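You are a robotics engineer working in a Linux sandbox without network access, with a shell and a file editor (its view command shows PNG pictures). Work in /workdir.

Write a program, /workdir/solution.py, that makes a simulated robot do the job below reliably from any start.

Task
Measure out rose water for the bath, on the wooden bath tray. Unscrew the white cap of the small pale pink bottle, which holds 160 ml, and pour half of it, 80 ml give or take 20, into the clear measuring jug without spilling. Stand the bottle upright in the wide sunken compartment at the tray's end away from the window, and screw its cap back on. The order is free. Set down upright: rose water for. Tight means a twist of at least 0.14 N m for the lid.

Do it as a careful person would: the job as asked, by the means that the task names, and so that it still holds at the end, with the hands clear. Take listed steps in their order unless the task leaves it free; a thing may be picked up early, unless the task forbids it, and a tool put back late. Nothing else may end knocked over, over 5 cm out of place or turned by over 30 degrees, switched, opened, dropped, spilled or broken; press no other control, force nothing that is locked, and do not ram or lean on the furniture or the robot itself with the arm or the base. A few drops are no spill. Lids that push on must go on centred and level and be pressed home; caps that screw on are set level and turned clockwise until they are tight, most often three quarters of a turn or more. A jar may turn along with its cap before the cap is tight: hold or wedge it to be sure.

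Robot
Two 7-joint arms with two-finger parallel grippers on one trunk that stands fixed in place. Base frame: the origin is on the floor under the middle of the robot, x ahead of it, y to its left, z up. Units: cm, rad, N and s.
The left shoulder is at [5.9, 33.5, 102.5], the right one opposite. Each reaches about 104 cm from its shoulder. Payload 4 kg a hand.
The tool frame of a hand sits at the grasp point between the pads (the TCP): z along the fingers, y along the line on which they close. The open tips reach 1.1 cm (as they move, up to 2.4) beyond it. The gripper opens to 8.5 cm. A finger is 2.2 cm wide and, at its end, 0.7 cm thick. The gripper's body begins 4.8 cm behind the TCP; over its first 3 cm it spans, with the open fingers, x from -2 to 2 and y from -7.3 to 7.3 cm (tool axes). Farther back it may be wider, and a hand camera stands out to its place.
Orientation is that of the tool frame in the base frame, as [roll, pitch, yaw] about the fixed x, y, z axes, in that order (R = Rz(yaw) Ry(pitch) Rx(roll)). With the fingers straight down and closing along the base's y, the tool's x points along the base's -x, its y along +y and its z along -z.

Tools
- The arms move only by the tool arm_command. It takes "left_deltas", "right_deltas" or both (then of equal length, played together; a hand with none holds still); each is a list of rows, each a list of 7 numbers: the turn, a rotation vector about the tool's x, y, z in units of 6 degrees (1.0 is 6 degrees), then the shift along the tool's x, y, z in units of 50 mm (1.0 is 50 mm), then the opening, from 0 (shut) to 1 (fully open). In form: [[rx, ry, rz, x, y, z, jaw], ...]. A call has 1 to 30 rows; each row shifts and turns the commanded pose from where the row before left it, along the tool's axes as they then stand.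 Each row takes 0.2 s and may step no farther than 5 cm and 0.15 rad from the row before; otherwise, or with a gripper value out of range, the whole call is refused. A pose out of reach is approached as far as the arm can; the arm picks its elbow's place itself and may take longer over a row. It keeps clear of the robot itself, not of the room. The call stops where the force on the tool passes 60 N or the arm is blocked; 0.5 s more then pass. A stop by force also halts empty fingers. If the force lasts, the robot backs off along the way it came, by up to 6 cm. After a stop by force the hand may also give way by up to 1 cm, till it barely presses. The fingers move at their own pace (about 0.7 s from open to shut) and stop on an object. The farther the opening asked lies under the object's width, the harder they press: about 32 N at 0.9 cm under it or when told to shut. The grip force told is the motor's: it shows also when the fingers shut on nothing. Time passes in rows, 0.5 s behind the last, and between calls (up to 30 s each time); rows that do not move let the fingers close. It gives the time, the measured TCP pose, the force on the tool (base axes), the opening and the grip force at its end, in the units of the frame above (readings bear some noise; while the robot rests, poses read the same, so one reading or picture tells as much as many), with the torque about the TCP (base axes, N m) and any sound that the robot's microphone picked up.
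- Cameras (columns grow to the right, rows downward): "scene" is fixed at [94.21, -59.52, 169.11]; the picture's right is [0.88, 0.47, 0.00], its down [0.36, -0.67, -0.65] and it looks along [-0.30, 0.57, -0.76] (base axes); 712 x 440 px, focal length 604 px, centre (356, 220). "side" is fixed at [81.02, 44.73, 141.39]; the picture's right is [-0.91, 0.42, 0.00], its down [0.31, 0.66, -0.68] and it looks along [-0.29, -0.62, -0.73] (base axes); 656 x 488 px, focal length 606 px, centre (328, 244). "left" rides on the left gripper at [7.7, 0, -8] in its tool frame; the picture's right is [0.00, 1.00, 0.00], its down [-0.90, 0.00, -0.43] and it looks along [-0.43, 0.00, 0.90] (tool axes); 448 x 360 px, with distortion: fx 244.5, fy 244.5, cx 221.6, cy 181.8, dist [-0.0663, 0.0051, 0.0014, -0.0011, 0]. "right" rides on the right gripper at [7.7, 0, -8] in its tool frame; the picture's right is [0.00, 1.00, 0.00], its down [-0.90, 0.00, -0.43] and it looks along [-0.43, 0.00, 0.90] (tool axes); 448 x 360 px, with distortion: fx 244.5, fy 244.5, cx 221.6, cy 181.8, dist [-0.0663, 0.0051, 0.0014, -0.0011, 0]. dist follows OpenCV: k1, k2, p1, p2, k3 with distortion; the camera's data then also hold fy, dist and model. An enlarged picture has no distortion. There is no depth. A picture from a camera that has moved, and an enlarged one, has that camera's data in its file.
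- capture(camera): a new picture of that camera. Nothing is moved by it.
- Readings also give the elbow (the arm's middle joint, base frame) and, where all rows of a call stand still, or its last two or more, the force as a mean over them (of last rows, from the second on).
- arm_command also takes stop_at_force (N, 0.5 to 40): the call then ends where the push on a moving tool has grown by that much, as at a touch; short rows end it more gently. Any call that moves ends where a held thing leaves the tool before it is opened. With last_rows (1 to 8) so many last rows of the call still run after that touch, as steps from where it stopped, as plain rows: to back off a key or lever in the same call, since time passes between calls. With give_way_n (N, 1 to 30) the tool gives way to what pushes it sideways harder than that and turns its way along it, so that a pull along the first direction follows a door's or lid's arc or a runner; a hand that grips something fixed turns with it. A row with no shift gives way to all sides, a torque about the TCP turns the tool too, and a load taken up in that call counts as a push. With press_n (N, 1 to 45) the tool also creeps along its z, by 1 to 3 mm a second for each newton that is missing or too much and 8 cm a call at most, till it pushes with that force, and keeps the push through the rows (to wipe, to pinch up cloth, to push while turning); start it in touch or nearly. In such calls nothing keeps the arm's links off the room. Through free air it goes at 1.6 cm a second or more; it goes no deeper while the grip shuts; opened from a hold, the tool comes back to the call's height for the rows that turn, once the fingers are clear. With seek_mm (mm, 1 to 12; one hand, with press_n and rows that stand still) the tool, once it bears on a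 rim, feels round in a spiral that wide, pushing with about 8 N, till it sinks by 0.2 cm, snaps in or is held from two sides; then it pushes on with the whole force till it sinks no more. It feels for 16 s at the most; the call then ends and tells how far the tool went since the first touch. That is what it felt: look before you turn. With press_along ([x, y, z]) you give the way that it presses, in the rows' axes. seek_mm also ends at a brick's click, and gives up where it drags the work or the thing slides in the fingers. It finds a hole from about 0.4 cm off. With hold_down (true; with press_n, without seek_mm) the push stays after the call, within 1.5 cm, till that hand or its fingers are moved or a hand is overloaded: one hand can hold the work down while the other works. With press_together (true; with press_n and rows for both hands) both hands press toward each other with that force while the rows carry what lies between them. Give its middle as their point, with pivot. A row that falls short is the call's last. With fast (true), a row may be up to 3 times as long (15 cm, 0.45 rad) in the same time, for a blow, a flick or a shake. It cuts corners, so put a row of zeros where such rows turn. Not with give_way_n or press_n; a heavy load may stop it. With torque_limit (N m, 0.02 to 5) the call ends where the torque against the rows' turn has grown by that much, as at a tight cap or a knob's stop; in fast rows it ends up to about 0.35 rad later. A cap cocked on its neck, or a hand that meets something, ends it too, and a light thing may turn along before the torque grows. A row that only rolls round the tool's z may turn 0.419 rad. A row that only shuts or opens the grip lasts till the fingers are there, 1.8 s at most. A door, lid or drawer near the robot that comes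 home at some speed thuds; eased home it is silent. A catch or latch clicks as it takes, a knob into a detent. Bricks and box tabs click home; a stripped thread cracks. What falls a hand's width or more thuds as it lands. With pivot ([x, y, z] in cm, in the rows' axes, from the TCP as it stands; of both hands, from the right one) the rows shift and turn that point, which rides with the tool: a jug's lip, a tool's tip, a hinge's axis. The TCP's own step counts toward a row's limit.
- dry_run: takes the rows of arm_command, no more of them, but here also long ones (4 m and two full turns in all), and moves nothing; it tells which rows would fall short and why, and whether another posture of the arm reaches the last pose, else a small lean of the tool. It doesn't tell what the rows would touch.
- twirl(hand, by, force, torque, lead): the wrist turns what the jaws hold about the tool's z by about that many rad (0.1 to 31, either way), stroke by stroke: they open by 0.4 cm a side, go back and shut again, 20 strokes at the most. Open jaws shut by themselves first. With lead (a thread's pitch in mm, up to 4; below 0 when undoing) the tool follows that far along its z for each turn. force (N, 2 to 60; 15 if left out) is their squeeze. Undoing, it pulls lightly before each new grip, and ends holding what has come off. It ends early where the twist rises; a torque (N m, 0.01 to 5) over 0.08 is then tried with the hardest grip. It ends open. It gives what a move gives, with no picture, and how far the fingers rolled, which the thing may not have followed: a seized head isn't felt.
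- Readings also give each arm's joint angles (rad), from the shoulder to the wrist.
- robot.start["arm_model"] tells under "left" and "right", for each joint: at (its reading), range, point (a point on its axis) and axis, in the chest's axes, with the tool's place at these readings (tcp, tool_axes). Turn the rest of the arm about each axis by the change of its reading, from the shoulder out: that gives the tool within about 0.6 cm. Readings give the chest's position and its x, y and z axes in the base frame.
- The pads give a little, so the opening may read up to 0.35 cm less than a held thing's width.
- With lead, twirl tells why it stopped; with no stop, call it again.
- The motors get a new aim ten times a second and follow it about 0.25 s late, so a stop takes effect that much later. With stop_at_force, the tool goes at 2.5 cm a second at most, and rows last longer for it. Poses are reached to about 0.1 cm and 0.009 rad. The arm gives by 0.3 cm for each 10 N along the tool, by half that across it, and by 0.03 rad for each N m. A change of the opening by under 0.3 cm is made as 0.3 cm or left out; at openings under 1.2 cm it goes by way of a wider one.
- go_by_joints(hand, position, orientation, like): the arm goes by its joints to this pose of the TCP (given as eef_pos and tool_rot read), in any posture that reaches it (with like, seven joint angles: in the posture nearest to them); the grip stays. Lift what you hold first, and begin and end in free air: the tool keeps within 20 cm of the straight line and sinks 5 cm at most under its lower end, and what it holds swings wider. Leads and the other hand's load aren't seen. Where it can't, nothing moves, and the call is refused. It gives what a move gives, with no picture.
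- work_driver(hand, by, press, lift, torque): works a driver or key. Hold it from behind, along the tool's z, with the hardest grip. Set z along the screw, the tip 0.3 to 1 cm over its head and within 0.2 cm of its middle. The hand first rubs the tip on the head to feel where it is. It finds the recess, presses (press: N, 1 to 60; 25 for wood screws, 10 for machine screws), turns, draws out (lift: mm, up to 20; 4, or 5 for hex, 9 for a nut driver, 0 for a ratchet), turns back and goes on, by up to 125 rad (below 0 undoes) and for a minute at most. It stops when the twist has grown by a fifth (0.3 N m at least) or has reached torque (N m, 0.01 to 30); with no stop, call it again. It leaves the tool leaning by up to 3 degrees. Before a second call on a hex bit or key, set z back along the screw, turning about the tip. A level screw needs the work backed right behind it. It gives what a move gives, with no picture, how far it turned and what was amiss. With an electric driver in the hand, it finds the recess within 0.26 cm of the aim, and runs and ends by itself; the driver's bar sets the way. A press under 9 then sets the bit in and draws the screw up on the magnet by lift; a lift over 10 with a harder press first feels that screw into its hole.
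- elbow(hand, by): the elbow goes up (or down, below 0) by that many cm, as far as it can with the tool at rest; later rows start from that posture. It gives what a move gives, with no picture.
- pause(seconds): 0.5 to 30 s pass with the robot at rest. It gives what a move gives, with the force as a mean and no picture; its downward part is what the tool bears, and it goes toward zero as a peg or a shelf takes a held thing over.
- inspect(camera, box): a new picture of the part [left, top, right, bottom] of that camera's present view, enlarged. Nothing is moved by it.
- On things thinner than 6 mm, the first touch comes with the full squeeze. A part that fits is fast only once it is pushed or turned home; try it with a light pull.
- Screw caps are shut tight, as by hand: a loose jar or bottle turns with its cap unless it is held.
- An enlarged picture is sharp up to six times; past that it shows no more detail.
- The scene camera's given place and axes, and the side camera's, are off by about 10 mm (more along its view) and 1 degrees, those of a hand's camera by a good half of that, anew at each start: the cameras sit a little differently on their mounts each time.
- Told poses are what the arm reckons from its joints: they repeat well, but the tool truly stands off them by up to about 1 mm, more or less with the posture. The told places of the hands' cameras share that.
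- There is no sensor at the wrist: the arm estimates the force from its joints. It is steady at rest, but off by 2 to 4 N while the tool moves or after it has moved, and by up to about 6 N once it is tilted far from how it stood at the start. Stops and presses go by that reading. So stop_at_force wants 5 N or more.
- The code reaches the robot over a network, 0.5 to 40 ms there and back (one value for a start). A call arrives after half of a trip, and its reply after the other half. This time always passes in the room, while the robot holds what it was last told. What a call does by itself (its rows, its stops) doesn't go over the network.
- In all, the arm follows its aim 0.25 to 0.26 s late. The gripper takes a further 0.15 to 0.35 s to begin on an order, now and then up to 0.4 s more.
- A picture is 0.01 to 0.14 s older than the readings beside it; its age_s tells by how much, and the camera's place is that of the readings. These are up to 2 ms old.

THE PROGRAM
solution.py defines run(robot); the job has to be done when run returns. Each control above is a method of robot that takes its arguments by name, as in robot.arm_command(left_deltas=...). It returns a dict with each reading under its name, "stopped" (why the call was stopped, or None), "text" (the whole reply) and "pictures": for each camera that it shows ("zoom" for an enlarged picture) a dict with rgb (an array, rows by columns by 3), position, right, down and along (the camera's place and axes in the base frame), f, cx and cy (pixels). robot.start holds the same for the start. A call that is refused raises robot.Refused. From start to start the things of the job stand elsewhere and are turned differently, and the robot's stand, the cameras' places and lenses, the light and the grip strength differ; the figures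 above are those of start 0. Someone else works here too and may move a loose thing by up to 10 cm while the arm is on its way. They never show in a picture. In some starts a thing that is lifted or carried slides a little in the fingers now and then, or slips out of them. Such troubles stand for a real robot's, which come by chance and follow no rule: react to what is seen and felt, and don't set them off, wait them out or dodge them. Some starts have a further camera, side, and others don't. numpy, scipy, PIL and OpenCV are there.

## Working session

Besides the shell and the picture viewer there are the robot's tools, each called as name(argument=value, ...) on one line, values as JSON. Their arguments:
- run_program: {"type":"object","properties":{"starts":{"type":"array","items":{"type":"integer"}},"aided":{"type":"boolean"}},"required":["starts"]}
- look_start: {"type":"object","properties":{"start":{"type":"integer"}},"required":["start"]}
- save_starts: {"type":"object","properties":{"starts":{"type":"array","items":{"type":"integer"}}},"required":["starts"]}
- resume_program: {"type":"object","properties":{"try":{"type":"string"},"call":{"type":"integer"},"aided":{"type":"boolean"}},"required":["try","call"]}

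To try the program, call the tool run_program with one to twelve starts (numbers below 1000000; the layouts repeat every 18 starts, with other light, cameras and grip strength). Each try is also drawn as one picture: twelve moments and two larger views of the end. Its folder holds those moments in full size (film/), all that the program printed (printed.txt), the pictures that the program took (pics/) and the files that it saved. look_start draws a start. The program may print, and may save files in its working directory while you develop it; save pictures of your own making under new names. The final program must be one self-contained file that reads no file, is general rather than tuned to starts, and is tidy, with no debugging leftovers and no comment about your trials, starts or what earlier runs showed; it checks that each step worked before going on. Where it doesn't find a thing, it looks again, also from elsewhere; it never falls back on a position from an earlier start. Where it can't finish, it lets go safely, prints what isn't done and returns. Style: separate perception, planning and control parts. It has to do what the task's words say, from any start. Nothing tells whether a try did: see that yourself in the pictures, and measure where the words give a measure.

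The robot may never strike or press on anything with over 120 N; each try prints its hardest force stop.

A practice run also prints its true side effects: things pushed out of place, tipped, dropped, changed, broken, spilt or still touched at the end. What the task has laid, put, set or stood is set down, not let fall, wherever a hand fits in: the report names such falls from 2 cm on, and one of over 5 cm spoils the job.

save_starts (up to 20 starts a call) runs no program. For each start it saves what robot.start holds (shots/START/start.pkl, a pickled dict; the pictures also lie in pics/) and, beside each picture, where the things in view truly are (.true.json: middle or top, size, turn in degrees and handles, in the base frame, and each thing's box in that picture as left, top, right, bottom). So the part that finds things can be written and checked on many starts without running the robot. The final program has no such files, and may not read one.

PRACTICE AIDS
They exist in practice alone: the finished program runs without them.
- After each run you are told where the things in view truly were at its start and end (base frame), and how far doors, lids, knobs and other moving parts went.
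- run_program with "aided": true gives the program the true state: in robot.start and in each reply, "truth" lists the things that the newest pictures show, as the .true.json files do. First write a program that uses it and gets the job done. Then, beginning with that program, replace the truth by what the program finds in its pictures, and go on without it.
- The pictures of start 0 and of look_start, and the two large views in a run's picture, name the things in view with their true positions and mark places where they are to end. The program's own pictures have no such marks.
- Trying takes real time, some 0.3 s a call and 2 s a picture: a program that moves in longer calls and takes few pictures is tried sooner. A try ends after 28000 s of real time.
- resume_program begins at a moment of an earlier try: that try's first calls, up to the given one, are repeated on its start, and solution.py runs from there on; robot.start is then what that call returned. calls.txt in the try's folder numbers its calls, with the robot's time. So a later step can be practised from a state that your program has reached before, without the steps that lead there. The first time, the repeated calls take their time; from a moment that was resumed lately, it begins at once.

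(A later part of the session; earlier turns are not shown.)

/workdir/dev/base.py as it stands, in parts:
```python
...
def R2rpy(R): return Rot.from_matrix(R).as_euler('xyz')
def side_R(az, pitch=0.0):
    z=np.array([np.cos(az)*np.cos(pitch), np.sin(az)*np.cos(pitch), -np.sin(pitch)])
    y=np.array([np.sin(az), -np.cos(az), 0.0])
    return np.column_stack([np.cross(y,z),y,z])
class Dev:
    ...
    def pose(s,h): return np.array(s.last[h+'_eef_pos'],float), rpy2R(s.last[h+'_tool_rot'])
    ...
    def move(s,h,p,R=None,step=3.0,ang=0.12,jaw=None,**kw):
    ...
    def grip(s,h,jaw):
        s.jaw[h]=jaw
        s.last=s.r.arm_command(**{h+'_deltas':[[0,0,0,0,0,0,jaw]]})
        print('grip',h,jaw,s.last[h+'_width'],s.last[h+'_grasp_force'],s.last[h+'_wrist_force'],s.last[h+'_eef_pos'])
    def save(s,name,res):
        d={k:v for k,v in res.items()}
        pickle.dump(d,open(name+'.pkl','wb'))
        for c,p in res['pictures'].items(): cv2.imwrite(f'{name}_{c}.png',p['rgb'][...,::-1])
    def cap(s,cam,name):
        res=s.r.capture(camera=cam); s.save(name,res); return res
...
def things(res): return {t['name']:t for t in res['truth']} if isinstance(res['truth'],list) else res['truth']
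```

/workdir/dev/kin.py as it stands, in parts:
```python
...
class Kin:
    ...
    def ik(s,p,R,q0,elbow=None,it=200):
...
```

run_program(starts=[0], aided=true)

```text
start 0: the program ran to its end; ended at 21 s after 25 calls; force stops 0; side effects: rose water tipped; picture: runs/003_start0/film.png
truly, at the start (base frame, cm): rose water bottle middle [76.2, -3.7, 66.2], turned 140.0 degrees; measuring jug middle [81.2, 6.0, 64.6], turned 0.0 degrees; bath tray's end compartment top [68.0, 1.0, 57.0], turned -90.0 degrees; lid middle [76.2, -3.7, 73.1], turned 140.0 degrees
truly, at the end (base frame, cm): rose water bottle middle [68.1, 5.9, 60.3], turned -13.0 degrees; measuring jug middle [85.1, 7.2, 64.6], turned -9.0 degrees; bath tray's end compartment top [68.0, 1.0, 57.0], turned -90.0 degrees; lid middle [65.4, -0.2, 58.5], turned -14.0 degrees; strawberry middle [92.4, -2.4, 60.3], turned 70.0 degrees; bunch of grapes middle [93.8, 1.7, 60.9], turned -80.0 degrees; snack plate middle [94.8, -1.2, 59.8], turned -90.0 degrees; cheese slice middle [94.5, -6.1, 60.2], turned -83.0 degrees; cheese slice middle [94.5, -6.2, 60.6], turned -78.0 degrees; strawberry middle [97.0, -1.4, 60.3], turned -78.0 degrees; chocolate bar middle [100.5, -2.3, 60.4], turned -101.0 degrees; bath tray middle [99.4, 1.0, 58.0], turned -90.0 degrees; crumpled wrapper middle [102.8, 8.6, 59.9], turned -80.0 degrees; crumpled tissue middle [105.4, 4.1, 60.4], turned -20.0 degrees; crumpled tissue middle [107.8, 8.8, 60.4], turned -60.0 degrees; orange slice middle [109.6, 2.5, 73.3], turned -97.0 degrees
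truly, parts that move: wire book rest turns from 0 (shut) to 35 (open) degrees: -0 at the start, -0 to -0 on the way, -0 at the end
, 0.211, -1.415, 0.407] t 19.7
[47.3, -25.4, 104.91]
move right [68.   1.  64.4] err [-0.52  0.2   0.85] [ 0.376 -0.981  0.381] stop stopped in row 6 (right hand): the held thing left the tool; the commanded pose is now the measured one F [1.6, 0.3, 1.5] q [0.213, 1.632, -0.356, 1.628, 0.246, -1.393, 0.374] t 21.2
[47.21, -24.69, 100.2]
[{'name': 'rose water bottle', 'centre': [68.1, 5.9, 60.3], 'size': [4.8, 4.8, 14.8], 'yaw': -13.0, 'tilt': 105, 'foot_top_z': [55.1, 65.4]}, {'name': 'measuring jug', 'centre': [85.1, 7.2, 64.6], 'size': [13.9, 9.6, 11.6], 'yaw': -9.0, 'tilt': 0, 'foot_top_z': [58.8, 70.4], 'handles': [[91.4, 6.2, 65.1]]}, {'name': "bath tray's end compartment", 'top': [68.0, 1.0, 57.0], 'size': [17.0, 7.2], 'yaw': -90.0}, {'name': 'lid', 'centre': [65.4, -0.2, 58.5], 'size': [2.8, 2.8, 1.6], 'yaw': -14.0, 'tilt': 105, 'foot_top_z': [56.5, 60.6]}, {'name': 'strawberry', 'centre': [92.4, -2.4, 60.3], 'size': [2.9, 2.6, 3.2], 'yaw': 70.0, 'tilt': 70, 'foot_top_z': [58.4, 62.3]}, {'name': 'bunch of grapes', 'centre': [93.8, 1.7, 60.9], 'size': [5.4, 5.1, 3.3], 'yaw': -80.0, 'tilt': 0, 'foot_top_z': [59.3, 62.6]}, {'name': 'snack plate', 'centre': [94.8, -1.2, 59.8], 'size': [19.4, 19.4, 2.1], 'yaw': -90.0, 'tilt': 0, 'foot_top_z': [58.8, 60.9]}, {'name': 'cheese slice', 'centre': [94.5, -6.1, 60.2], 'size': [4.5, 8.4, 0.4], 'yaw': -83.0, 'tilt': 14, 'foot_top_z': [59.3, 61.0]}, {'name': 'cheese slice', 'centre': [94.5, -6.2, 60.6], 'size': [4.5, 8.4, 0.4], 'yaw': -78.0, 'tilt': 14, 'foot_top_z': [59.6, 61.6]}, {'name': 'strawberry', 'centre': [97.0, -1.4, 60.3], 'size': [2.9, 2.6, 3.2], 'yaw': -78.0, 'tilt': 70, 'foot_top_z':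 [58.4, 62.3]}, {'name': 'chocolate bar', 'centre': [100.5, -2.3, 60.4], 'size': [6.2, 2.6, 1.1], 'yaw': -101.0, 'tilt': 31, 'foot_top_z': [59.3, 61.6]}, {'name': 'bath tray', 'centre': [99.4, 1.0, 58.0], 'size': [23.4, 80.4, 4.0], 'yaw': -90.0, 'tilt': 0, 'foot_top_z': [56.0, 60.0]}, {'name': 'crumpled wrapper', 'centre': [102.8, 8.6, 59.9], 'size': [5.8, 5.0, 2.2], 'yaw': -80.0, 'tilt': 0, 'foot_top_z': [58.8, 61.0]}, {'name': 'crumpled tissue', 'centre': [105.4, 4.1, 60.4], 'size': [3.4, 2.4, 3.0], 'yaw': -20.0, 'tilt': 6, 'foot_top_z': [58.7, 62.1]}, {'name': 'crumpled tissue', 'centre': [107.8, 8.8, 60.4], 'size': [4.2, 3.0, 3.2], 'yaw': -60.0, 'tilt': 0, 'foot_top_z': [58.8, 62.0]}, {'name': 'orange slice', 'centre': [109.6, 2.5, 73.3], 'size': [5.4, 5.4, 1.0], 'yaw': -97.0, 'tilt': 32, 'foot_top_z': [71.3, 75.4]}]
```

```bash
cd /workdir/runs/003_start0; cut -c1-420 printed.txt | head -45; cat > /workdir/dev/mont.py <<'EOF'
import sys
from PIL import Image
def mont(files,out='/tmp/v.png',cols=3):
    ims=[Image.open(f).convert('RGB') for f in files]
    W=max(i.width for i in ims);H=max(i.height for i in ims)
    rows=(len(ims)+cols-1)//cols
    m=Image.new('RGB',(W*cols,H*rows))
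    for k,i in enumerate(ims): m.paste(i,((k%cols)*W,(k//cols)*H))
    m.save(out)
if __name__=='__main__': mont(sys.argv[2:],cols=int(sys.argv[1]))
EOF
python3 /workdir/dev/mont.py 3 a1_right.png a2_right.png a2z_zoom.png a3_right.png a4_right.png a5_right.png
```

```text
[ 0.12   0.833 -0.176  2.142  0.21  -0.672  0.119] 1.1076845427487279e-07 [ 36.902 -29.817 130.85 ]
goj right [ 61.605 -12.126  80.341] [61.57, -12.12, 80.3] None [0.112, 0.836, -0.19, 2.143, 0.194, -0.67, 0.134] [37.01, -30.11, 130.8] 7.6
move right [65.966 -9.609 68.284] err [0.034 0.029 0.106] [ 0.265  0.272 -0.121] stop None F [1.1, -0.4, 1.9] q [0.002, 1.571, -0.264, 1.841, 0.449, -1.518, 0.361] t 9.2
[48.1, -33.49, 102.71]
move right [76.2 -3.7 66.2] err [ 0.04  0.04 -0.14] [-0.165 -0.129  0.086] stop None F [1.4, -0.4, -0.1] q [0.101, 1.609, -0.314, 1.44, 0.372, -1.189, 0.264] t 11.1
[47.89, -29.3, 101.09]
grip right 0.0 4.68 31.4 [1.3, 0.4, 0.1] [76.26, -3.7, 66.11]
move right [76.2 -3.7 71.2] err [0.06 0.07 0.45] [0.18  0.387 0.101] stop stopped in row 6 (right hand): the held thing left the tool; the commanded pose is now the measured one F [0.3, 0.3, 2.7] q [0.086, 1.487, -0.33, 1.553, 0.353, -1.182, 0.272] t 15.6
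time: 17.1
left_eef_pos: [50.57, 19.9, 102.91]
left_tool_rot: [-3.141, 0.002, -3.14]
left_wrist_force: [1.9, -1.5, -0.9]
left_mean force: [1.92, -1.47, -0.89]
left_torque: [0.12, 0.18, 0.0]
left_width: 8.53
left_grasp_force: 0.1
left_joint angles: [-0.14, 0.471, -0.674, 1.408, 0.293, 1.361, 2.601]
left_elbow: [24.5, 36.29, 140.21]
right_eef_pos: [76.26, -3.63, 71.66]
right_tool_rot: [-3.129, -1.404, 0.513]
right_wrist_force: [0.4, 0.4, 2.6]
right_mean force: [0.34, 0.3, 2.73]
right_torque: [0.12, -0.23, 0.15]
right_width: 3.4
right_grasp_force: 32.2
right_joint angles: [0.086, 1.487, -0.33, 1.552, 0.353, -1.182, 0.272]
right_elbow: [47.8, -30.01, 106.2]
chest position: [-0.01, -0.0, 102.47]
chest axes: [[1.0, 0.0, 0.0001], [0.0, 1.0, 0.0], [-0.0001, 0.0, 1.0]]
move right [68.  1. 71.] err [ 0.43 -0.35  0.34] [-0.814  1.16  -0.657] stop None F [6.2, -2.1, 6.9] q [0.195, 1.518, -0.377, 1.724, 0.211, -1.415, 0.407] t 19.7
[47.3, -25.4, 104.91]
move right [68.   1.  64.4] err [-0.52  0.2   0.85] [ 0.376 -0.981  0.381] stop stopped in row 6 (right hand): the held thing left the tool; the commanded pose is now the measured one F [1.6, 0.3, 1.5] q [0.213, 1.632, -0.356, 1.628, 0.246, -1.393, 0.374] t 21.2
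[47.21, -24.69, 100.2]
[{'name': 'rose water bottle', 'centre': [68.1, 5.9, 60.3], 'size': [4.8, 4.8, 14.8], 'yaw': -13.0, 'tilt': 105, 'foot_top_z': [55.1, 65.4]}, {'name': 'measuring jug', 'centre': [85.1, 7.2, 64.6], 'size': [13.9, 9.6, 11.6], 'yaw': -9.0, 'tilt': 0, 'foot_top_z': [58.8, 70.4], 'handles': [[91.4, 6.2, 65.1]]}, {'name': "bath tray's end compartment", 'top': [68.0, 1.0, 57.0], 'size': [17.0, 7.2], 'yaw': -90.0}, {'name': 
```

View /tmp/v.png

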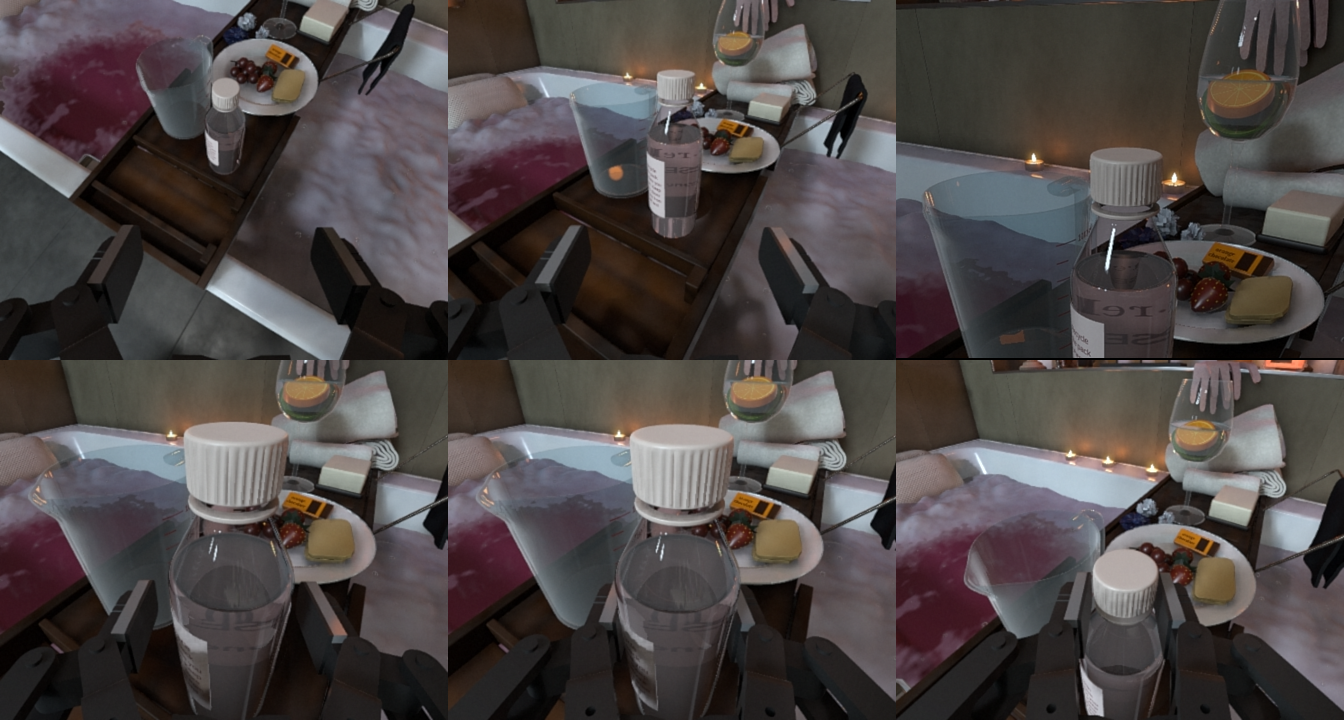

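```bash
cd /workdir; cat >> dev/base.py <<'EOF'
def goj(d,h,p,R,like):
    d.last=d.r.go_by_joints(hand=h,position=[float(v) for v in p],orientation=[float(v) for v in R2rpy(R)],like=[float(v) for v in like])
    print('goj',h,p,d.last[h+'_eef_pos'],d.last['stopped'],d.last[h+'_joint angles'],d.last[h+'_elbow'],d.last['time'])
def bot(d,res=None):
    T=things(res or d.last)
    if 'rose water bottle' not in T: print('   no bottle'); return None
    b=T['rose water bottle']; p,R=d.pose('right')
    print('   bottle',b['centre'],'tilt',b['tilt'],'yaw',b['yaw'],'in tool',R.T@(np.array(b['centre'])-p),'w',d.last['right_width'],d.last['right_grasp_force'], 'lid',T.get('lid',{}).get('centre'))
    return b
EOF
cat > dev/e3.py <<'EOF'
def run(robot):
    d=Dev(robot)
    K=Kin(robot.start,'right')
    T=things(robot.start)
    b=np.array(T['rose water bottle']['centre'])
    c=np.array(T["bath tray's end compartment"]['top'])
    az=np.radians(30)
    R=side_R(az,np.radians(40))
    p=b-R[:,2]*22
    q,e,P=K.ik(p,R,[0.2,1.4,-0.1,1.5,0.2,-1,0.1],elbow=np.array([30,-33,140]))
    goj(d,'right',p,R,q)
    r=d.cap('right','a1'); print({k:v['centre'] for k,v in things(r).items() if 'centre' in v and k in('rose water bottle','measuring jug')})
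    R=side_R(az,np.radians(10))
    for k in range(3):
        B=bot(d)
        if B is None or B['tilt']>10: return
        b=np.array(B['centre'])
        d.move('right',b-R[:,2]*10,R,jaw=0.85)
        if d.last['stopped']: return
        b=np.array(bot(d)['centre'])
        d.move('right',b,R,step=2)
        d.cap('right',f'g{k}')
        d.grip('right',0.0); bot(d)
        ok=True
        for tgt in [b+[0,0,1],b+[0,0,2],b+[0,0,3],c+[0,0,12.2],c+[0,0,7.6],c+[0,0,12.2],c+[5,0,22],c+[5,-3,22],c+[0,0,22],c+[0,0,7.6]]:
            d.move('right',tgt,R,step=1); B=bot(d)
            if d.last['stopped']: ok=False;break
        if ok: break
        d.cap('right',f's{k}')
        d.grip('right',1.0); bot(d)
        d.move('right',d.pose('right')[0]-R[:,2]*10,R)
EOF
cat dev/base.py dev/kin.py dev/e3.py > solution.py
```

```text
(no output)
```

run_program(starts=[0,1,2,4,6,7], aided=true)

```text
start 0: the program ran to its end; ended at 30 s after 16 calls; force stops 0; side effects: rose water is still touched; picture: runs/004_start0/film.png
truly, at the start (base frame, cm): rose water bottle middle [76.2, -3.7, 66.2], turned 140.0 degrees; measuring jug middle [81.2, 6.0, 64.6], turned 0.0 degrees; bath tray's end compartment top [68.0, 1.0, 57.0], turned -90.0 degrees; lid middle [76.2, -3.7, 73.1], turned 140.0 degrees
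truly, at the end (base frame, cm): rose water bottle middle [68.0, 1.0, 64.6], turned 140.0 degrees; measuring jug middle [81.2, 6.0, 64.6], turned 0.0 degrees; bath tray's end compartment top [68.0, 1.0, 57.0], turned -90.0 degrees; lid middle [68.0, 1.0, 71.5], turned 140.0 degrees; strawberry middle [92.4, -2.4, 60.3], turned 70.0 degrees; bunch of grapes middle [93.8, 1.7, 60.9], turned -80.0 degrees; snack plate middle [94.8, -1.2, 59.8], turned -90.0 degrees; cheese slice middle [94.5, -6.1, 60.2], turned -83.0 degrees; cheese slice middle [94.5, -6.3, 60.6], turned -78.0 degrees; strawberry middle [97.0, -1.4, 60.3], turned -78.0 degrees; chocolate bar middle [100.5, -2.3, 60.4], turned -101.0 degrees; bath tray middle [99.4, 1.0, 58.0], turned -90.0 degrees; crumpled wrapper middle [102.8, 8.6, 59.9], turned -80.0 degrees; crumpled tissue middle [105.4, 4.1, 60.4], turned -20.0 degrees; crumpled tissue middle [107.8, 8.8, 60.4], turned -60.0 degrees; orange slice middle [109.6, 2.5, 73.3], turned -97.0 degrees
truly, parts that move: wire book rest turns from 0 (shut) to 35 (open) degrees: -0 at the start, -0 to -0 on the way, -0 at the end
4  0.022] w 4.68 31.9 lid [76.2, -3.7, 74.1]
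move right [76.2 -3.7 68.2] err [0.02 0.   0.03] [ 0.153 -0.015 -0.094] stop None F [3.1, 0.6, -2.0] q [0.113, 1.553, -0.286, 1.489, 0.356, -1.196, 0.237] t 14.6
   bottle [76.2, -3.7, 68.2] tilt 0 yaw 140.0 in tool [-0.033 -0.01  -0.012] w 4.68 31.3 lid [76.2, -3.7, 75.2]
move right [76.2 -3.7 69.2] err [-0.03  0.    0.04] [-0.355 -0.015 -0.004] stop None F [2.3, 0.4, -1.6] q [0.115, 1.531, -0.293, 1.515, 0.339, -1.199, 0.248] t 15.4
   bottle [76.1, -3.7, 69.2] tilt 0 yaw 140.0 in tool [-0.05  -0.035 -0.053] w 4.68 31.4 lid [76.1, -3.7, 76.2]
move right [68.   1.  69.2] err [-0.02 -0.06 -0.06] [ 0.203 -0.066  0.357] stop None F [3.0, 0.7, -0.6] q [0.211, 1.546, -0.347, 1.698, 0.225, -1.4, 0.36] t 18.1
   bottle [68.0, 0.9, 69.1] tilt 0 yaw 140.0 in tool [-0.04   0.045  0.004] w 4.68 31.6 lid [68.0, 0.9, 76.1]
move right [68.   1.  64.6] err [0.06 0.   0.  ] [ 0.147 -0.014 -0.153] stop None F [3.1, 1.1, 0.0] q [0.229, 1.648, -0.323, 1.592, 0.248, -1.401, 0.346] t 19.7
   bottle [68.0, 1.0, 64.6] tilt 0 yaw 140.0 in tool [-0.009 -0.03  -0.051] w 4.68 30.9 lid [68.0, 1.0, 71.5]
move right [68.   1.  69.2] err [-0.06 -0.02  0.05] [-0.302 -0.072 -0.054] stop None F [2.6, 0.1, -1.5] q [0.222, 1.543, -0.347, 1.702, 0.208, -1.408, 0.368] t 21.2
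   bottle [67.9, 1.0, 69.2] tilt 0 yaw 140.0 in tool [-0.054 -0.037 -0.016] w 4.68 31.7 lid [67.9, 1.0, 76.2]
move right [73.  1. 79.] err [ 0.04 -0.01  0.  ] [ 0.206 -0.014 -0.143] stop None F [2.8, 0.8, -1.7] q [0.164, 1.319, -0.386, 1.721, 0.187, -1.196, 0.353] t 23.9
   bottle [73.0, 1.0, 79.0] tilt 0 yaw 140.0 in tool [-0.005 -0.029 -0.029] w 4.68 31.7 lid [73.0, 1.0, 85.9]
move right [73. -2. 79.] err [-0.04  0.   -0.01] [-0.188 -0.005  0.474] stop None F [3.0, 0.9, -0.7] q [0.112, 1.312, -0.37, 1.765, 0.237, -1.22, 0.326] t 25.0
   bottle [72.9, -2.0, 79.0] tilt 0 yaw 140.0 in tool [ 0.001 -0.03  -0.053] w 4.68 31.8 lid [73.0, -2.1, 85.9]
move right [68.  1. 79.] err [-0.01  0.01 -0.12] [ 0.096  0.214 -0.082] stop None F [2.7, 0.9, -2.2] q [0.192, 1.321, -0.396, 1.869, 0.148, -1.354, 0.391] t 26.9
   bottle [68.0, 1.0, 78.9] tilt 0 yaw 140.0 in tool [0.02  0.014 0.   ] w 4.68 31.6 lid [68.0, 1.0, 85.8]
move right [68.   1.  64.6] err [ 0.03 -0.03  0.01] [-0.02   0.215 -0.101] stop None F [2.9, 0.6, -0.1] q [0.234, 1.649, -0.319, 1.592, 0.244, -1.41, 0.34] t 30.4
   bottle [68.0, 1.0, 64.6] tilt 0 yaw 140.0 in tool [-0.012 -0.041 -0.009] w 4.68 31.3 lid [68.0, 1.0, 71.5]

start 1: the program ran to its end; ended at 32 s after 16 calls; force stops 0; side effects: rose water is still touched; picture: runs/004_start1/film.png
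truly, at the start (base frame, cm): rose water bottle middle [82.4, -3.0, 66.2], turned -166.0 degrees; measuring jug middle [86.2, 6.0, 64.6], turned 0.0 degrees; bath tray's end compartment top [73.0, 1.0, 57.0], turned -90.0 degrees; lid middle [82.4, -3.0, 73.1], turned -166.0 degrees
truly, at the end (base frame, cm): rose water bottle middle [73.0, 1.3, 64.4], turned -165.0 degrees; measuring jug middle [86.2, 6.0, 64.6], turned 0.0 degrees; bath tray's end compartment top [73.0, 1.0, 57.0], turned -90.0 degrees; lid middle [72.9, 1.2, 71.4], turned -165.0 degrees; strawberry middle [97.4, -2.4, 60.3], turned 70.0 degrees; bunch of grapes middle [98.8, 1.7, 60.9], turned -80.0 degrees; snack plate middle [99.8, -1.2, 59.8], turned -90.0 degrees; cheese slice middle [99.5, -6.1, 60.2], turned -83.0 degrees; cheese slice middle [99.5, -6.3, 60.6], turned -78.0 degrees; strawberry middle [102.0, -1.4, 60.3], turned -78.0 degrees; chocolate bar middle [105.5, -2.3, 60.4], turned -101.0 degrees; bath tray middle [104.4, 1.0, 58.0], turned -90.0 degrees; crumpled wrapper middle [107.8, 8.6, 59.9], turned -80.0 degrees; crumpled tissue middle [110.4, 4.1, 60.4], turned -20.0 degrees; crumpled tissue middle [112.8, 8.8, 60.4], turned -60.0 degrees; orange slice middle [114.6, 2.5, 73.3], turned -97.0 degrees
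truly, parts that move: wire book rest turns from 0 (shut) to 35 (open) degrees: -0 at the start, -0 to -0 on the way, -0 at the end
.61 35.0 lid [82.4, -2.8, 74.1]
move right [82.4 -3.  68.2] err [ 0.01 -0.03  0.  ] [ 0.533 -0.012  0.205] stop None F [1.3, 0.8, -2.3] q [0.122, 1.581, -0.276, 1.253, 0.405, -1.007, 0.134] t 15.9
   bottle [82.4, -2.9, 68.1] tilt 0 yaw -164.0 in tool [-0.089 -0.117  0.074] w 4.61 34.9 lid [82.4, -3.0, 75.0]
move right [82.4 -3.  69.2] err [-0.01  0.03 -0.09] [-0.141 -0.071 -0.174] stop None F [1.0, 1.6, -4.2] q [0.127, 1.559, -0.278, 1.279, 0.379, -1.011, 0.155] t 16.8
   bottle [82.3, -2.9, 69.0] tilt 0 yaw -165.0 in tool [-0.115 -0.106 -0.023] w 4.61 34.2 lid [82.3, -2.9, 76.0]
move right [73.   1.  69.2] err [-0.02  0.06  0.01] [ 0.013 -0.014  0.155] stop None F [1.7, 1.0, -1.6] q [0.209, 1.536, -0.321, 1.553, 0.237, -1.258, 0.3] t 19.6
   bottle [72.9, 1.1, 69.1] tilt 0 yaw -165.0 in tool [-0.117 -0.074 -0.029] w 4.61 34.4 lid [72.9, 1.1, 76.0]
move right [73.   1.  64.6] err [0.11 0.09 0.41] [-0.139 -0.071 -0.154] stop None F [-0.8, 0.1, 4.0] q [0.223, 1.63, -0.304, 1.456, 0.255, -1.257, 0.288] t 21.1
   bottle [73.0, 1.1, 64.4] tilt 1 yaw -165.0 in tool [-0.616 -0.065  0.018] w 4.61 34.8 lid [72.9, 1.1, 71.4]
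move right [73.   1.  69.2] err [-0.07 -0.14 -0.49] [-0.085 -0.067  0.337] stop None F [1.0, 2.4, -2.2] q [0.209, 1.545, -0.316, 1.548, 0.241, -1.262, 0.293] t 22.6
   bottle [72.8, 0.9, 68.1] tilt 1 yaw -165.0 in tool [-0.617 -0.096  0.015] w 4.61 34.4 lid [72.7, 0.8, 75.1]
move right [78.  1. 79.] err [-0.01  0.05  0.02] [-0.137 -0.014 -0.134] stop None F [-0.3, 1.8, -3.2] q [0.18, 1.325, -0.335, 1.562, 0.211, -1.061, 0.269] t 25.5
   bottle [77.9, 1.1, 78.5] tilt 1 yaw -165.0 in tool [-0.521 -0.09   0.038] w 4.61 34.6 lid [77.7, 1.0, 85.4]
move right [78. -2. 79.] err [ 0.02 -0.06  0.05] [ 0.254 -0.013 -0.243] stop None F [2.1, 1.0, -1.2] q [0.12, 1.314, -0.319, 1.6, 0.284, -1.077, 0.236] t 26.8
   bottle [77.9, -2.0, 78.5] tilt 1 yaw -165.0 in tool [-0.554 -0.114  0.023] w 4.61 34.2 lid [77.7, -2.1, 85.4]
move right [73.  1. 79.] err [-0.02  0.06 -0.01] [-0.081 -0.014 -0.144] stop None F [2.4, 0.7, -1.2] q [0.197, 1.307, -0.344, 1.724, 0.169, -1.208, 0.312] t 28.5
   bottle [72.8, 1.1, 78.4] tilt 1 yaw -165.0 in tool [-0.604 -0.126 -0.031] w 4.61 34.7 lid [72.7, 1.0, 85.4]
move right [73.   1.  64.6] err [0.16 0.24 0.43] [-0.084  0.392  0.35 ] stop None F [0.3, 2.6, 3.0] q [0.227, 1.635, -0.302, 1.447, 0.258, -1.264, 0.274] t 32.0
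   bottle [73.0, 1.3, 64.4] tilt 1 yaw -165.0 in tool [-0.64  -0.128 -0.002] w 4.61 34.7 lid [72.9, 1.2, 71.4]

start 2: the program ran to its end; ended at 30 s after 16 calls; force stops 0; side effects: rose water is still touched; picture: runs/004_start2/film.png
truly, at the start (base frame, cm): rose water bottle middle [77.6, -5.1, 66.2], turned -40.0 degrees; measuring jug middle [81.2, 6.0, 64.6], turned 0.0 degrees; bath tray's end compartment top [68.0, 1.0, 57.0], turned -90.0 degrees; lid middle [77.6, -5.1, 73.1], turned -40.0 degrees
truly, at the end (base frame, cm): rose water bottle middle [67.9, 1.2, 64.6], turned -43.0 degrees; measuring jug middle [81.2, 6.0, 64.6], turned 0.0 degrees; bath tray's end compartment top [68.0, 1.0, 57.0], turned -90.0 degrees; lid middle [67.9, 1.2, 71.5], turned -43.0 degrees; strawberry middle [92.4, -2.4, 60.3], turned 70.0 degrees; bunch of grapes middle [93.8, 1.7, 60.9], turned -80.0 degrees; snack plate middle [94.8, -1.2, 59.8], turned -90.0 degrees; cheese slice middle [94.5, -6.1, 60.2], turned -83.0 degrees; cheese slice middle [94.5, -6.3, 60.6], turned -78.0 degrees; strawberry middle [97.0, -1.4, 60.3], turned -78.0 degrees; chocolate bar middle [100.5, -2.3, 60.4], turned -101.0 degrees; bath tray middle [99.4, 1.0, 58.0], turned -90.0 degrees; crumpled wrapper middle [102.8, 8.6, 59.9], turned -80.0 degrees; crumpled tissue middle [105.4, 4.1, 60.4], turned -20.0 degrees; crumpled tissue middle [107.8, 8.8, 60.4], turned -60.0 degrees; orange slice middle [109.6, 2.5, 73.3], turned -97.0 degrees
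truly, parts that move: wire book rest turns from 0 (shut) to 35 (open) degrees: -0 at the start, -0 to -0 on the way, -0 at the end
  0.123] w 4.68 37.7 lid [77.6, -4.7, 74.1]
move right [77.6 -5.1 68.2] err [ 0.04 -0.02  0.04] [-0.296 -0.072  0.016] stop None F [2.9, 2.2, -5.3] q [0.094, 1.55, -0.271, 1.459, 0.377, -1.168, 0.208] t 14.3
   bottle [77.6, -4.9, 68.3] tilt 1 yaw -39.0 in tool [ 0.072 -0.211  0.063] w 4.68 37.9 lid [77.6, -4.8, 75.2]
move right [77.6 -5.1 69.2] err [-0.04  0.06  0.06] [ 0.096 -0.129 -0.085] stop None F [2.4, 2.0, -3.2] q [0.091, 1.527, -0.272, 1.48, 0.382, -1.162, 0.206] t 15.0
   bottle [77.6, -4.8, 69.3] tilt 1 yaw -39.0 in tool [ 0.067 -0.188  0.146] w 4.68 38.0 lid [77.5, -4.7, 76.2]
move right [68.   1.  69.2] err [-0.01 -0.1   0.  ] [-0.215  0.273  0.171] stop None F [3.2, 2.8, -2.8] q [0.218, 1.55, -0.346, 1.696, 0.216, -1.414, 0.361] t 18.1
   bottle [67.9, 1.0, 69.2] tilt 0 yaw -44.0 in tool [-0.005 -0.131 -0.028] w 4.6 36.0 lid [67.9, 1.0, 76.2]
move right [68.   1.  64.6] err [ 0.04  0.05 -0.01] [ 0.21  -0.015 -0.094] stop None F [2.9, 1.3, -3.0] q [0.232, 1.648, -0.321, 1.592, 0.246, -1.403, 0.34] t 19.6
   bottle [67.9, 1.2, 64.6] tilt 0 yaw -43.0 in tool [ 0.002 -0.2   -0.047] w 4.6 35.5 lid [67.9, 1.2, 71.6]
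move right [68.   1.  69.2] err [ 0.02 -0.01  0.05] [-0.296  0.042  0.016] stop None F [2.0, 1.5, -2.8] q [0.223, 1.543, -0.342, 1.7, 0.208, -1.407, 0.361] t 21.1
   bottle [67.9, 1.1, 69.3] tilt 0 yaw -44.0 in tool [ 0.041 -0.155 -0.058] w 4.6 35.5 lid [67.9, 1.2, 76.2]
move right [73.  1. 79.] err [ 0.02 -0.03 -0.02] [ 0.214 -0.015 -0.054] stop None F [4.3, 3.4, -3.6] q [0.178, 1.312, -0.365, 1.723, 0.183, -1.199, 0.33] t 23.8
   bottle [72.9, 1.1, 79.0] tilt 0 yaw -43.0 in tool [ 0.013 -0.173 -0.041] w 4.6 34.5 lid [72.9, 1.2, 85.9]
move right [73. -2. 79.] err [-0.02  0.01  0.02] [ 0.21  -0.015 -0.094] stop None F [3.6, 2.3, -4.0] q [0.126, 1.304, -0.344, 1.765, 0.243, -1.22, 0.305] t 24.9
   bottle [72.9, -1.8, 79.0] tilt 0 yaw -43.0 in tool [-0.015 -0.204  0.03 ] w 4.6 35.3 lid [72.9, -1.8, 86.0]
move right [68.  1. 79.] err [-0.05  0.05  0.  ] [-0.294 -0.015  0.036] stop None F [4.8, 2.7, -1.5] q [0.195, 1.316, -0.398, 1.873, 0.134, -1.354, 0.391] t 26.6
   bottle [67.9, 1.2, 79.1] tilt 0 yaw -44.0 in tool [ 0.104 -0.155  0.013] w 4.6 35.4 lid [67.8, 1.2, 86.0]
move right [68.   1.  64.6] err [-0.02  0.09 -0.09] [ 0.206 -0.122  0.389] stop None F [3.8, 1.7, -2.0] q [0.234, 1.648, -0.319, 1.592, 0.244, -1.403, 0.33] t 30.1
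   bottle [67.9, 1.2, 64.6] tilt 0 yaw -43.0 in tool [ 0.085 -0.136 -0.029] w 4.6 35.9 lid [67.9, 1.2, 71.5]

start 4: the program ran to its end; ended at 32 s after 16 calls; force stops 0; side effects: rose water is still touched; picture: runs/004_start4/film.png
truly, at the start (base frame, cm): rose water bottle middle [74.6, 0.2, 66.2], turned -70.0 degrees; measuring jug middle [76.2, 11.0, 64.6], turned 0.0 degrees; bath tray's end compartment top [63.0, 6.0, 57.0], turned -90.0 degrees; lid middle [74.6, 0.2, 73.1], turned -70.0 degrees
truly, at the end (base frame, cm): rose water bottle middle [63.0, 6.2, 64.5], turned -75.0 degrees; measuring jug middle [76.2, 11.0, 64.6], turned 0.0 degrees; bath tray's end compartment top [63.0, 6.0, 57.0], turned -90.0 degrees; lid middle [62.8, 6.1, 71.4], turned -75.0 degrees; strawberry middle [87.4, 2.6, 60.3], turned 70.0 degrees; bunch of grapes middle [88.8, 6.7, 60.9], turned -80.0 degrees; snack plate middle [89.8, 3.8, 59.8], turned -90.0 degrees; cheese slice middle [89.5, -1.1, 60.2], turned -83.0 degrees; cheese slice middle [89.5, -1.3, 60.6], turned -78.0 degrees; strawberry middle [92.0, 3.6, 60.3], turned -78.0 degrees; chocolate bar middle [95.5, 2.7, 60.4], turned -101.0 degrees; bath tray middle [94.4, 6.0, 58.0], turned -90.0 degrees; crumpled wrapper middle [97.8, 13.6, 59.9], turned -80.0 degrees; crumpled tissue middle [100.4, 9.1, 60.4], turned -20.0 degrees; crumpled tissue middle [102.8, 13.8, 60.4], turned -60.0 degrees; orange slice middle [104.6, 7.5, 73.3], turned -97.0 degrees
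truly, parts that move: wire book rest turns from 0 (shut) to 35 (open) degrees: -0 at the start, -0 to -0 on the way, -0 at the end
.67 30.3 lid [74.6, 0.4, 74.2]
move right [74.6  0.2 68.2] err [-0.07 -0.1  -0.09] [-0.095 -0.07   0.226] stop None F [-1.5, -1.8, -1.9] q [0.216, 1.55, -0.269, 1.497, 0.251, -1.229, 0.237] t 15.4
   bottle [74.5, 0.1, 68.0] tilt 0 yaw -69.0 in tool [-0.113 -0.015 -0.006] w 4.67 31.1 lid [74.5, 0.1, 75.0]
move right [74.6  0.2 69.2] err [-0.06  0.05 -0.03] [-0.093 -0.011 -0.283] stop None F [-4.7, -1.6, -4.4] q [0.22, 1.527, -0.271, 1.517, 0.241, -1.229, 0.248] t 16.4
   bottle [74.5, 0.3, 69.1] tilt 1 yaw -69.0 in tool [-0.07  -0.064  0.003] w 4.67 30.8 lid [74.4, 0.4, 76.0]
move right [63.   6.  69.2] err [ 0.08  0.04 -0.03] [-0.106  0.1    0.105] stop None F [-2.8, 0.1, -4.0] q [0.374, 1.557, -0.361, 1.738, 0.072, -1.51, 0.375] t 19.5
   bottle [63.0, 6.1, 69.1] tilt 0 yaw -69.0 in tool [-0.076 -0.092 -0.027] w 4.67 30.7 lid [63.0, 6.1, 76.0]
move right [63.   6.  64.6] err [-0.03  0.04 -0.02] [-0.106  0.1    0.105] stop None F [-2.8, -1.0, -2.2] q [0.379, 1.663, -0.349, 1.635, 0.105, -1.51, 0.368] t 21.0
   bottle [62.9, 6.1, 64.5] tilt 0 yaw -69.0 in tool [-0.084 -0.087 -0.017] w 4.67 30.5 lid [62.9, 6.1, 71.4]
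move right [63.   6.  69.2] err [-0.04 -0.05  0.05] [-0.104 -0.014  0.126] stop None F [-2.8, -1.4, -3.3] q [0.367, 1.557, -0.368, 1.745, 0.075, -1.513, 0.384] t 22.5
   bottle [62.9, 6.0, 69.2] tilt 0 yaw -69.0 in tool [-0.054 -0.073 -0.018] w 4.67 30.6 lid [62.9, 6.0, 76.1]
move right [68.  6. 79.] err [ 0.07  0.11 -0.01] [ 0.232 -0.13   0.037] stop None F [-4.4, -0.7, -4.2] q [0.309, 1.316, -0.389, 1.785, 0.042, -1.304, 0.379] t 25.2
   bottle [67.9, 6.1, 78.9] tilt 0 yaw -74.0 in tool [-0.115 -0.077 -0.134] w 4.6 28.6 lid [67.9, 6.1, 85.8]
move right [68.  3. 79.] err [-0.04 -0.01 -0.01] [ 0.345 -0.13   0.017] stop None F [-2.9, 0.6, -3.2] q [0.25, 1.311, -0.375, 1.843, 0.103, -1.337, 0.365] t 26.5
   bottle [67.8, 3.0, 78.9] tilt 0 yaw -74.0 in tool [-0.112 -0.089 -0.115] w 4.6 28.8 lid [67.8, 3.0, 85.8]
move right [63.  6. 79.] err [ 0.   -0.01  0.  ] [-0.221 -0.005 -0.432] stop None F [-2.5, -1.4, -3.9] q [0.349, 1.326, -0.417, 1.918, -0.01, -1.466, 0.417] t 28.2
   bottle [62.8, 6.0, 78.9] tilt 1 yaw -74.0 in tool [-0.127 -0.109 -0.149] w 4.6 28.3 lid [62.8, 6.0, 85.8]
move right [63.   6.  64.6] err [0.26 0.27 0.57] [-0.165  0.272  0.084] stop None F [-3.8, -1.5, 6.0] q [0.387, 1.649, -0.346, 1.637, 0.093, -1.506, 0.361] t 31.7
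   bottle [63.0, 6.2, 64.5] tilt 2 yaw -75.0 in tool [-0.704 -0.068 -0.143] w 4.6 28.2 lid [62.8, 6.1, 71.4]

start 6: the program ran to its end; ended at 32 s after 16 calls; force stops 0; side effects: rose water is still touched; picture: runs/004_start6/film.png
truly, at the start (base frame, cm): rose water bottle middle [76.8, -7.0, 66.2], turned 140.0 degrees; measuring jug middle [81.2, 6.0, 64.6], turned 0.0 degrees; bath tray's end compartment top [68.0, 1.0, 57.0], turned -90.0 degrees; lid middle [76.8, -7.0, 73.1], turned 140.0 degrees
truly, at the end (base frame, cm): rose water bottle middle [68.0, 1.0, 64.5], turned 140.0 degrees; measuring jug middle [81.2, 6.0, 64.6], turned 0.0 degrees; bath tray's end compartment top [68.0, 1.0, 57.0], turned -90.0 degrees; lid middle [68.0, 1.0, 71.5], turned 140.0 degrees; strawberry middle [92.4, -2.4, 60.3], turned 70.0 degrees; bunch of grapes middle [93.8, 1.7, 60.9], turned -80.0 degrees; snack plate middle [94.8, -1.2, 59.8], turned -90.0 degrees; cheese slice middle [94.5, -6.1, 60.2], turned -83.0 degrees; cheese slice middle [94.5, -6.2, 60.6], turned -78.0 degrees; strawberry middle [97.0, -1.4, 60.3], turned -78.0 degrees; chocolate bar middle [100.5, -2.3, 60.4], turned -101.0 degrees; bath tray middle [99.4, 1.0, 58.0], turned -90.0 degrees; crumpled wrapper middle [102.8, 8.6, 59.9], turned -80.0 degrees; crumpled tissue middle [105.4, 4.1, 60.4], turned -20.0 degrees; crumpled tissue middle [107.8, 8.8, 60.4], turned -60.0 degrees; orange slice middle [109.6, 2.5, 73.3], turned -97.0 degrees
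truly, parts that move: wire book rest turns from 0 (shut) to 35 (open) degrees: -0 at the start, -0 to -0 on the way, -0 at the end
0 lid [76.7, -7.1, 73.9]
move right [76.8 -7.  68.2] err [-0.03  0.04  0.05] [-0.143 -0.013 -0.203] stop None F [-0.9, -2.2, -0.9] q [0.065, 1.545, -0.253, 1.504, 0.407, -1.206, 0.202] t 15.3
   bottle [76.7, -7.0, 68.1] tilt 0 yaw 140.0 in tool [-0.162 -0.001 -0.053] w 4.67 30.0 lid [76.7, -7.0, 75.1]
move right [76.8 -7.  69.2] err [ 0.02 -0.08 -0.03] [-0.153  0.102  0.223] stop None F [-1.7, -2.9, -2.2] q [0.059, 1.524, -0.258, 1.522, 0.408, -1.203, 0.197] t 16.1
   bottle [76.8, -7.2, 69.0] tilt 0 yaw 140.0 in tool [-0.18   0.095 -0.047] w 4.67 29.5 lid [76.8, -7.2, 76.0]
move right [68.   1.  69.2] err [-0.1   0.03  0.  ] [-0.094  0.217  0.24 ] stop None F [-0.2, -2.8, 0.9] q [0.218, 1.548, -0.347, 1.698, 0.215, -1.41, 0.363] t 19.1
   bottle [67.9, 0.9, 69.1] tilt 0 yaw 140.0 in tool [-0.109  0.113 -0.047] w 4.67 30.1 lid [67.9, 0.9, 76.0]
move right [68.   1.  64.6] err [ 0.06 -0.01  0.02] [ 0.317 -0.186 -0.176] stop None F [-1.7, -2.8, -0.4] q [0.229, 1.644, -0.321, 1.593, 0.248, -1.398, 0.342] t 20.7
   bottle [68.0, 0.9, 64.5] tilt 0 yaw 141.0 in tool [-0.135  0.047 -0.074] w 4.67 29.7 lid [68.1, 0.9, 71.5]
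move right [68.   1.  69.2] err [-0.02 -0.02  0.  ] [-0.078 -0.301 -0.107] stop None F [-0.4, -2.6, 0.3] q [0.222, 1.541, -0.344, 1.702, 0.208, -1.401, 0.363] t 22.2
   bottle [67.9, 0.9, 69.1] tilt 0 yaw 140.0 in tool [-0.118  0.029 -0.09 ] w 4.67 29.5 lid [68.0, 0.9, 76.0]
move right [73.  1. 79.] err [0.   0.   0.16] [-0.211  0.216  0.211] stop None F [-0.7, -1.9, -0.7] q [0.178, 1.312, -0.372, 1.726, 0.175, -1.206, 0.333] t 25.1
   bottle [73.0, 0.9, 79.0] tilt 0 yaw 140.0 in tool [-0.166  0.087 -0.022] w 4.67 29.7 lid [73.0, 0.9, 86.0]
move right [73. -2. 79.] err [-0.05 -0.03 -0.07] [0.236 0.215 0.083] stop None F [-0.2, -1.8, 0.5] q [0.122, 1.309, -0.347, 1.765, 0.248, -1.225, 0.305] t 26.4
   bottle [72.9, -2.1, 78.8] tilt 0 yaw 140.0 in tool [-0.141  0.036 -0.055] w 4.67 29.1 lid [72.9, -2.1, 85.8]
move right [68.  1. 79.] err [ 0.02 -0.04 -0.03] [-0.2   -0.299 -0.199] stop None F [0.0, -1.7, -1.0] q [0.206, 1.309, -0.38, 1.873, 0.131, -1.351, 0.377] t 28.1
   bottle [68.0, 0.9, 78.8] tilt 0 yaw 140.0 in tool [-0.176  0.041 -0.016] w 4.67 29.8 lid [68.0, 0.9, 85.8]
move right [68.   1.  64.6] err [0.09 0.1  0.06] [ 0.228  0.214 -0.004] stop None F [-0.9, -1.5, -0.1] q [0.236, 1.649, -0.319, 1.588, 0.244, -1.407, 0.337] t 31.8
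   bottle [68.0, 1.0, 64.5] tilt 0 yaw 140.0 in tool [-0.179  0.041 -0.099] w 4.67 29.7 lid [68.0, 1.0, 71.5]

start 7: the program ran to its end; ended at 30 s after 16 calls; force stops 0; side effects: rose water is still touched; picture: runs/004_start7/film.png
truly, at the start (base frame, cm): rose water bottle middle [75.6, -5.9, 66.2], turned 15.0 degrees; measuring jug middle [81.2, 6.0, 64.6], turned 0.0 degrees; bath tray's end compartment top [68.0, 1.0, 57.0], turned -90.0 degrees; lid middle [75.6, -5.9, 73.1], turned 15.0 degrees
truly, at the end (base frame, cm): rose water bottle middle [68.0, 0.9, 64.4], turned 15.0 degrees; measuring jug middle [81.2, 6.0, 64.6], turned 0.0 degrees; bath tray's end compartment top [68.0, 1.0, 57.0], turned -90.0 degrees; lid middle [67.9, 0.8, 71.4], turned 15.0 degrees; strawberry middle [92.4, -2.4, 60.3], turned 70.0 degrees; bunch of grapes middle [93.8, 1.7, 60.9], turned -80.0 degrees; snack plate middle [94.8, -1.2, 59.8], turned -90.0 degrees; cheese slice middle [94.5, -6.1, 60.2], turned -83.0 degrees; cheese slice middle [94.5, -6.3, 60.6], turned -78.0 degrees; strawberry middle [97.0, -1.4, 60.3], turned -78.0 degrees; chocolate bar middle [100.5, -2.3, 60.4], turned -101.0 degrees; bath tray middle [99.4, 1.0, 58.0], turned -90.0 degrees; crumpled wrapper middle [102.8, 8.6, 59.9], turned -80.0 degrees; crumpled tissue middle [105.4, 4.1, 60.4], turned -20.0 degrees; crumpled tissue middle [107.8, 8.8, 60.4], turned -60.0 degrees; orange slice middle [109.6, 2.5, 73.3], turned -97.0 degrees
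truly, parts that move: wire book rest turns from 0 (shut) to 35 (open) degrees: -0 at the start, -0 to -0 on the way, -0 at the end
.031  0.015] w 4.61 37.8 lid [75.6, -6.0, 74.0]
move right [75.6 -5.9 68.2] err [0.   0.05 0.06] [ 0.116 -0.015  0.016] stop None F [-0.6, 1.2, -3.5] q [0.065, 1.55, -0.29, 1.532, 0.398, -1.22, 0.248] t 14.4
   bottle [75.6, -5.9, 68.2] tilt 0 yaw 15.0 in tool [-0.063  0.043 -0.014] w 4.61 37.4 lid [75.6, -5.9, 75.1]
move right [75.6 -5.9 69.2] err [-0.03 -0.01 -0.07] [-0.39  -0.129  0.127] stop None F [-0.5, 1.2, -1.9] q [0.065, 1.529, -0.297, 1.555, 0.38, -1.222, 0.255] t 15.2
   bottle [75.6, -6.0, 69.1] tilt 0 yaw 15.0 in tool [-0.033  0.093 -0.013] w 4.61 37.6 lid [75.6, -5.9, 76.0]
move right [68.   1.  69.2] err [0.04 0.04 0.06] [ 0.003 -0.13   0.036] stop None F [-0.1, -1.1, -2.5] q [0.201, 1.55, -0.37, 1.698, 0.227, -1.395, 0.389] t 17.9
   bottle [68.0, 1.0, 69.2] tilt 0 yaw 15.0 in tool [-0.069  0.015 -0.043] w 4.61 37.7 lid [68.0, 1.0, 76.1]
move right [68.   1.  64.6] err [-0.08  0.03  0.01] [ 0.116 -0.13   0.016] stop None F [-1.0, 1.4, -2.1] q [0.215, 1.655, -0.347, 1.595, 0.257, -1.4, 0.368] t 19.4
   bottle [67.9, 1.0, 64.5] tilt 0 yaw 15.0 in tool [-0.114  0.016 -0.013] w 4.61 37.3 lid [67.9, 1.0, 71.5]
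move right [68.   1.  69.2] err [0.08 0.02 0.07] [0.12  0.386 0.063] stop None F [-1.0, 1.5, -3.6] q [0.202, 1.555, -0.365, 1.693, 0.232, -1.405, 0.382] t 20.9
   bottle [68.0, 0.9, 68.9] tilt 1 yaw 15.0 in tool [-0.386  0.064 -0.066] w 4.61 37.2 lid [67.9, 0.9, 75.9]
move right [73.  1. 79.] err [-0.03 -0.03  0.03] [ 0.003 -0.015  0.036] stop None F [-1.8, 0.0, -3.5] q [0.154, 1.325, -0.407, 1.724, 0.185, -1.197, 0.37] t 23.6
   bottle [72.9, 0.9, 78.7] tilt 1 yaw 15.0 in tool [-0.342  0.026 -0.037] w 4.61 37.9 lid [72.8, 0.9, 85.6]
move right [73. -2. 79.] err [-0.09  0.   -0.05] [ 0.114 -0.015 -0.004] stop None F [-0.5, 1.5, -2.6] q [0.099, 1.318, -0.384, 1.765, 0.246, -1.216, 0.346] t 24.7
   bottle [72.9, -2.1, 78.6] tilt 1 yaw 15.0 in tool [-0.355  0.082  0.003] w 4.61 37.1 lid [72.8, -2.1, 85.5]
move right [68.  1. 79.] err [ 0.08 -0.04 -0.04] [ 0.001 -0.015  0.016] stop None F [1.7, -1.1, -2.0] q [0.178, 1.325, -0.414, 1.869, 0.152, -1.346, 0.407] t 26.4
   bottle [67.9, 0.8, 78.2] tilt 1 yaw 15.0 in tool [-0.789  0.049 -0.1  ] w 4.61 37.2 lid [67.8, 0.8, 85.2]
move right [68.   1.  64.6] err [ 0.17 -0.02  0.57] [ 0.063 -0.015  0.066] stop None F [-3.4, -0.2, 6.4] q [0.215, 1.642, -0.346, 1.602, 0.253, -1.396, 0.365] t 29.9
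   bottle [68.0, 0.9, 64.4] tilt 1 yaw 15.0 in tool [-0.791 -0.015 -0.05 ] w 4.61 37.3 lid [67.9, 0.8, 71.4]
```

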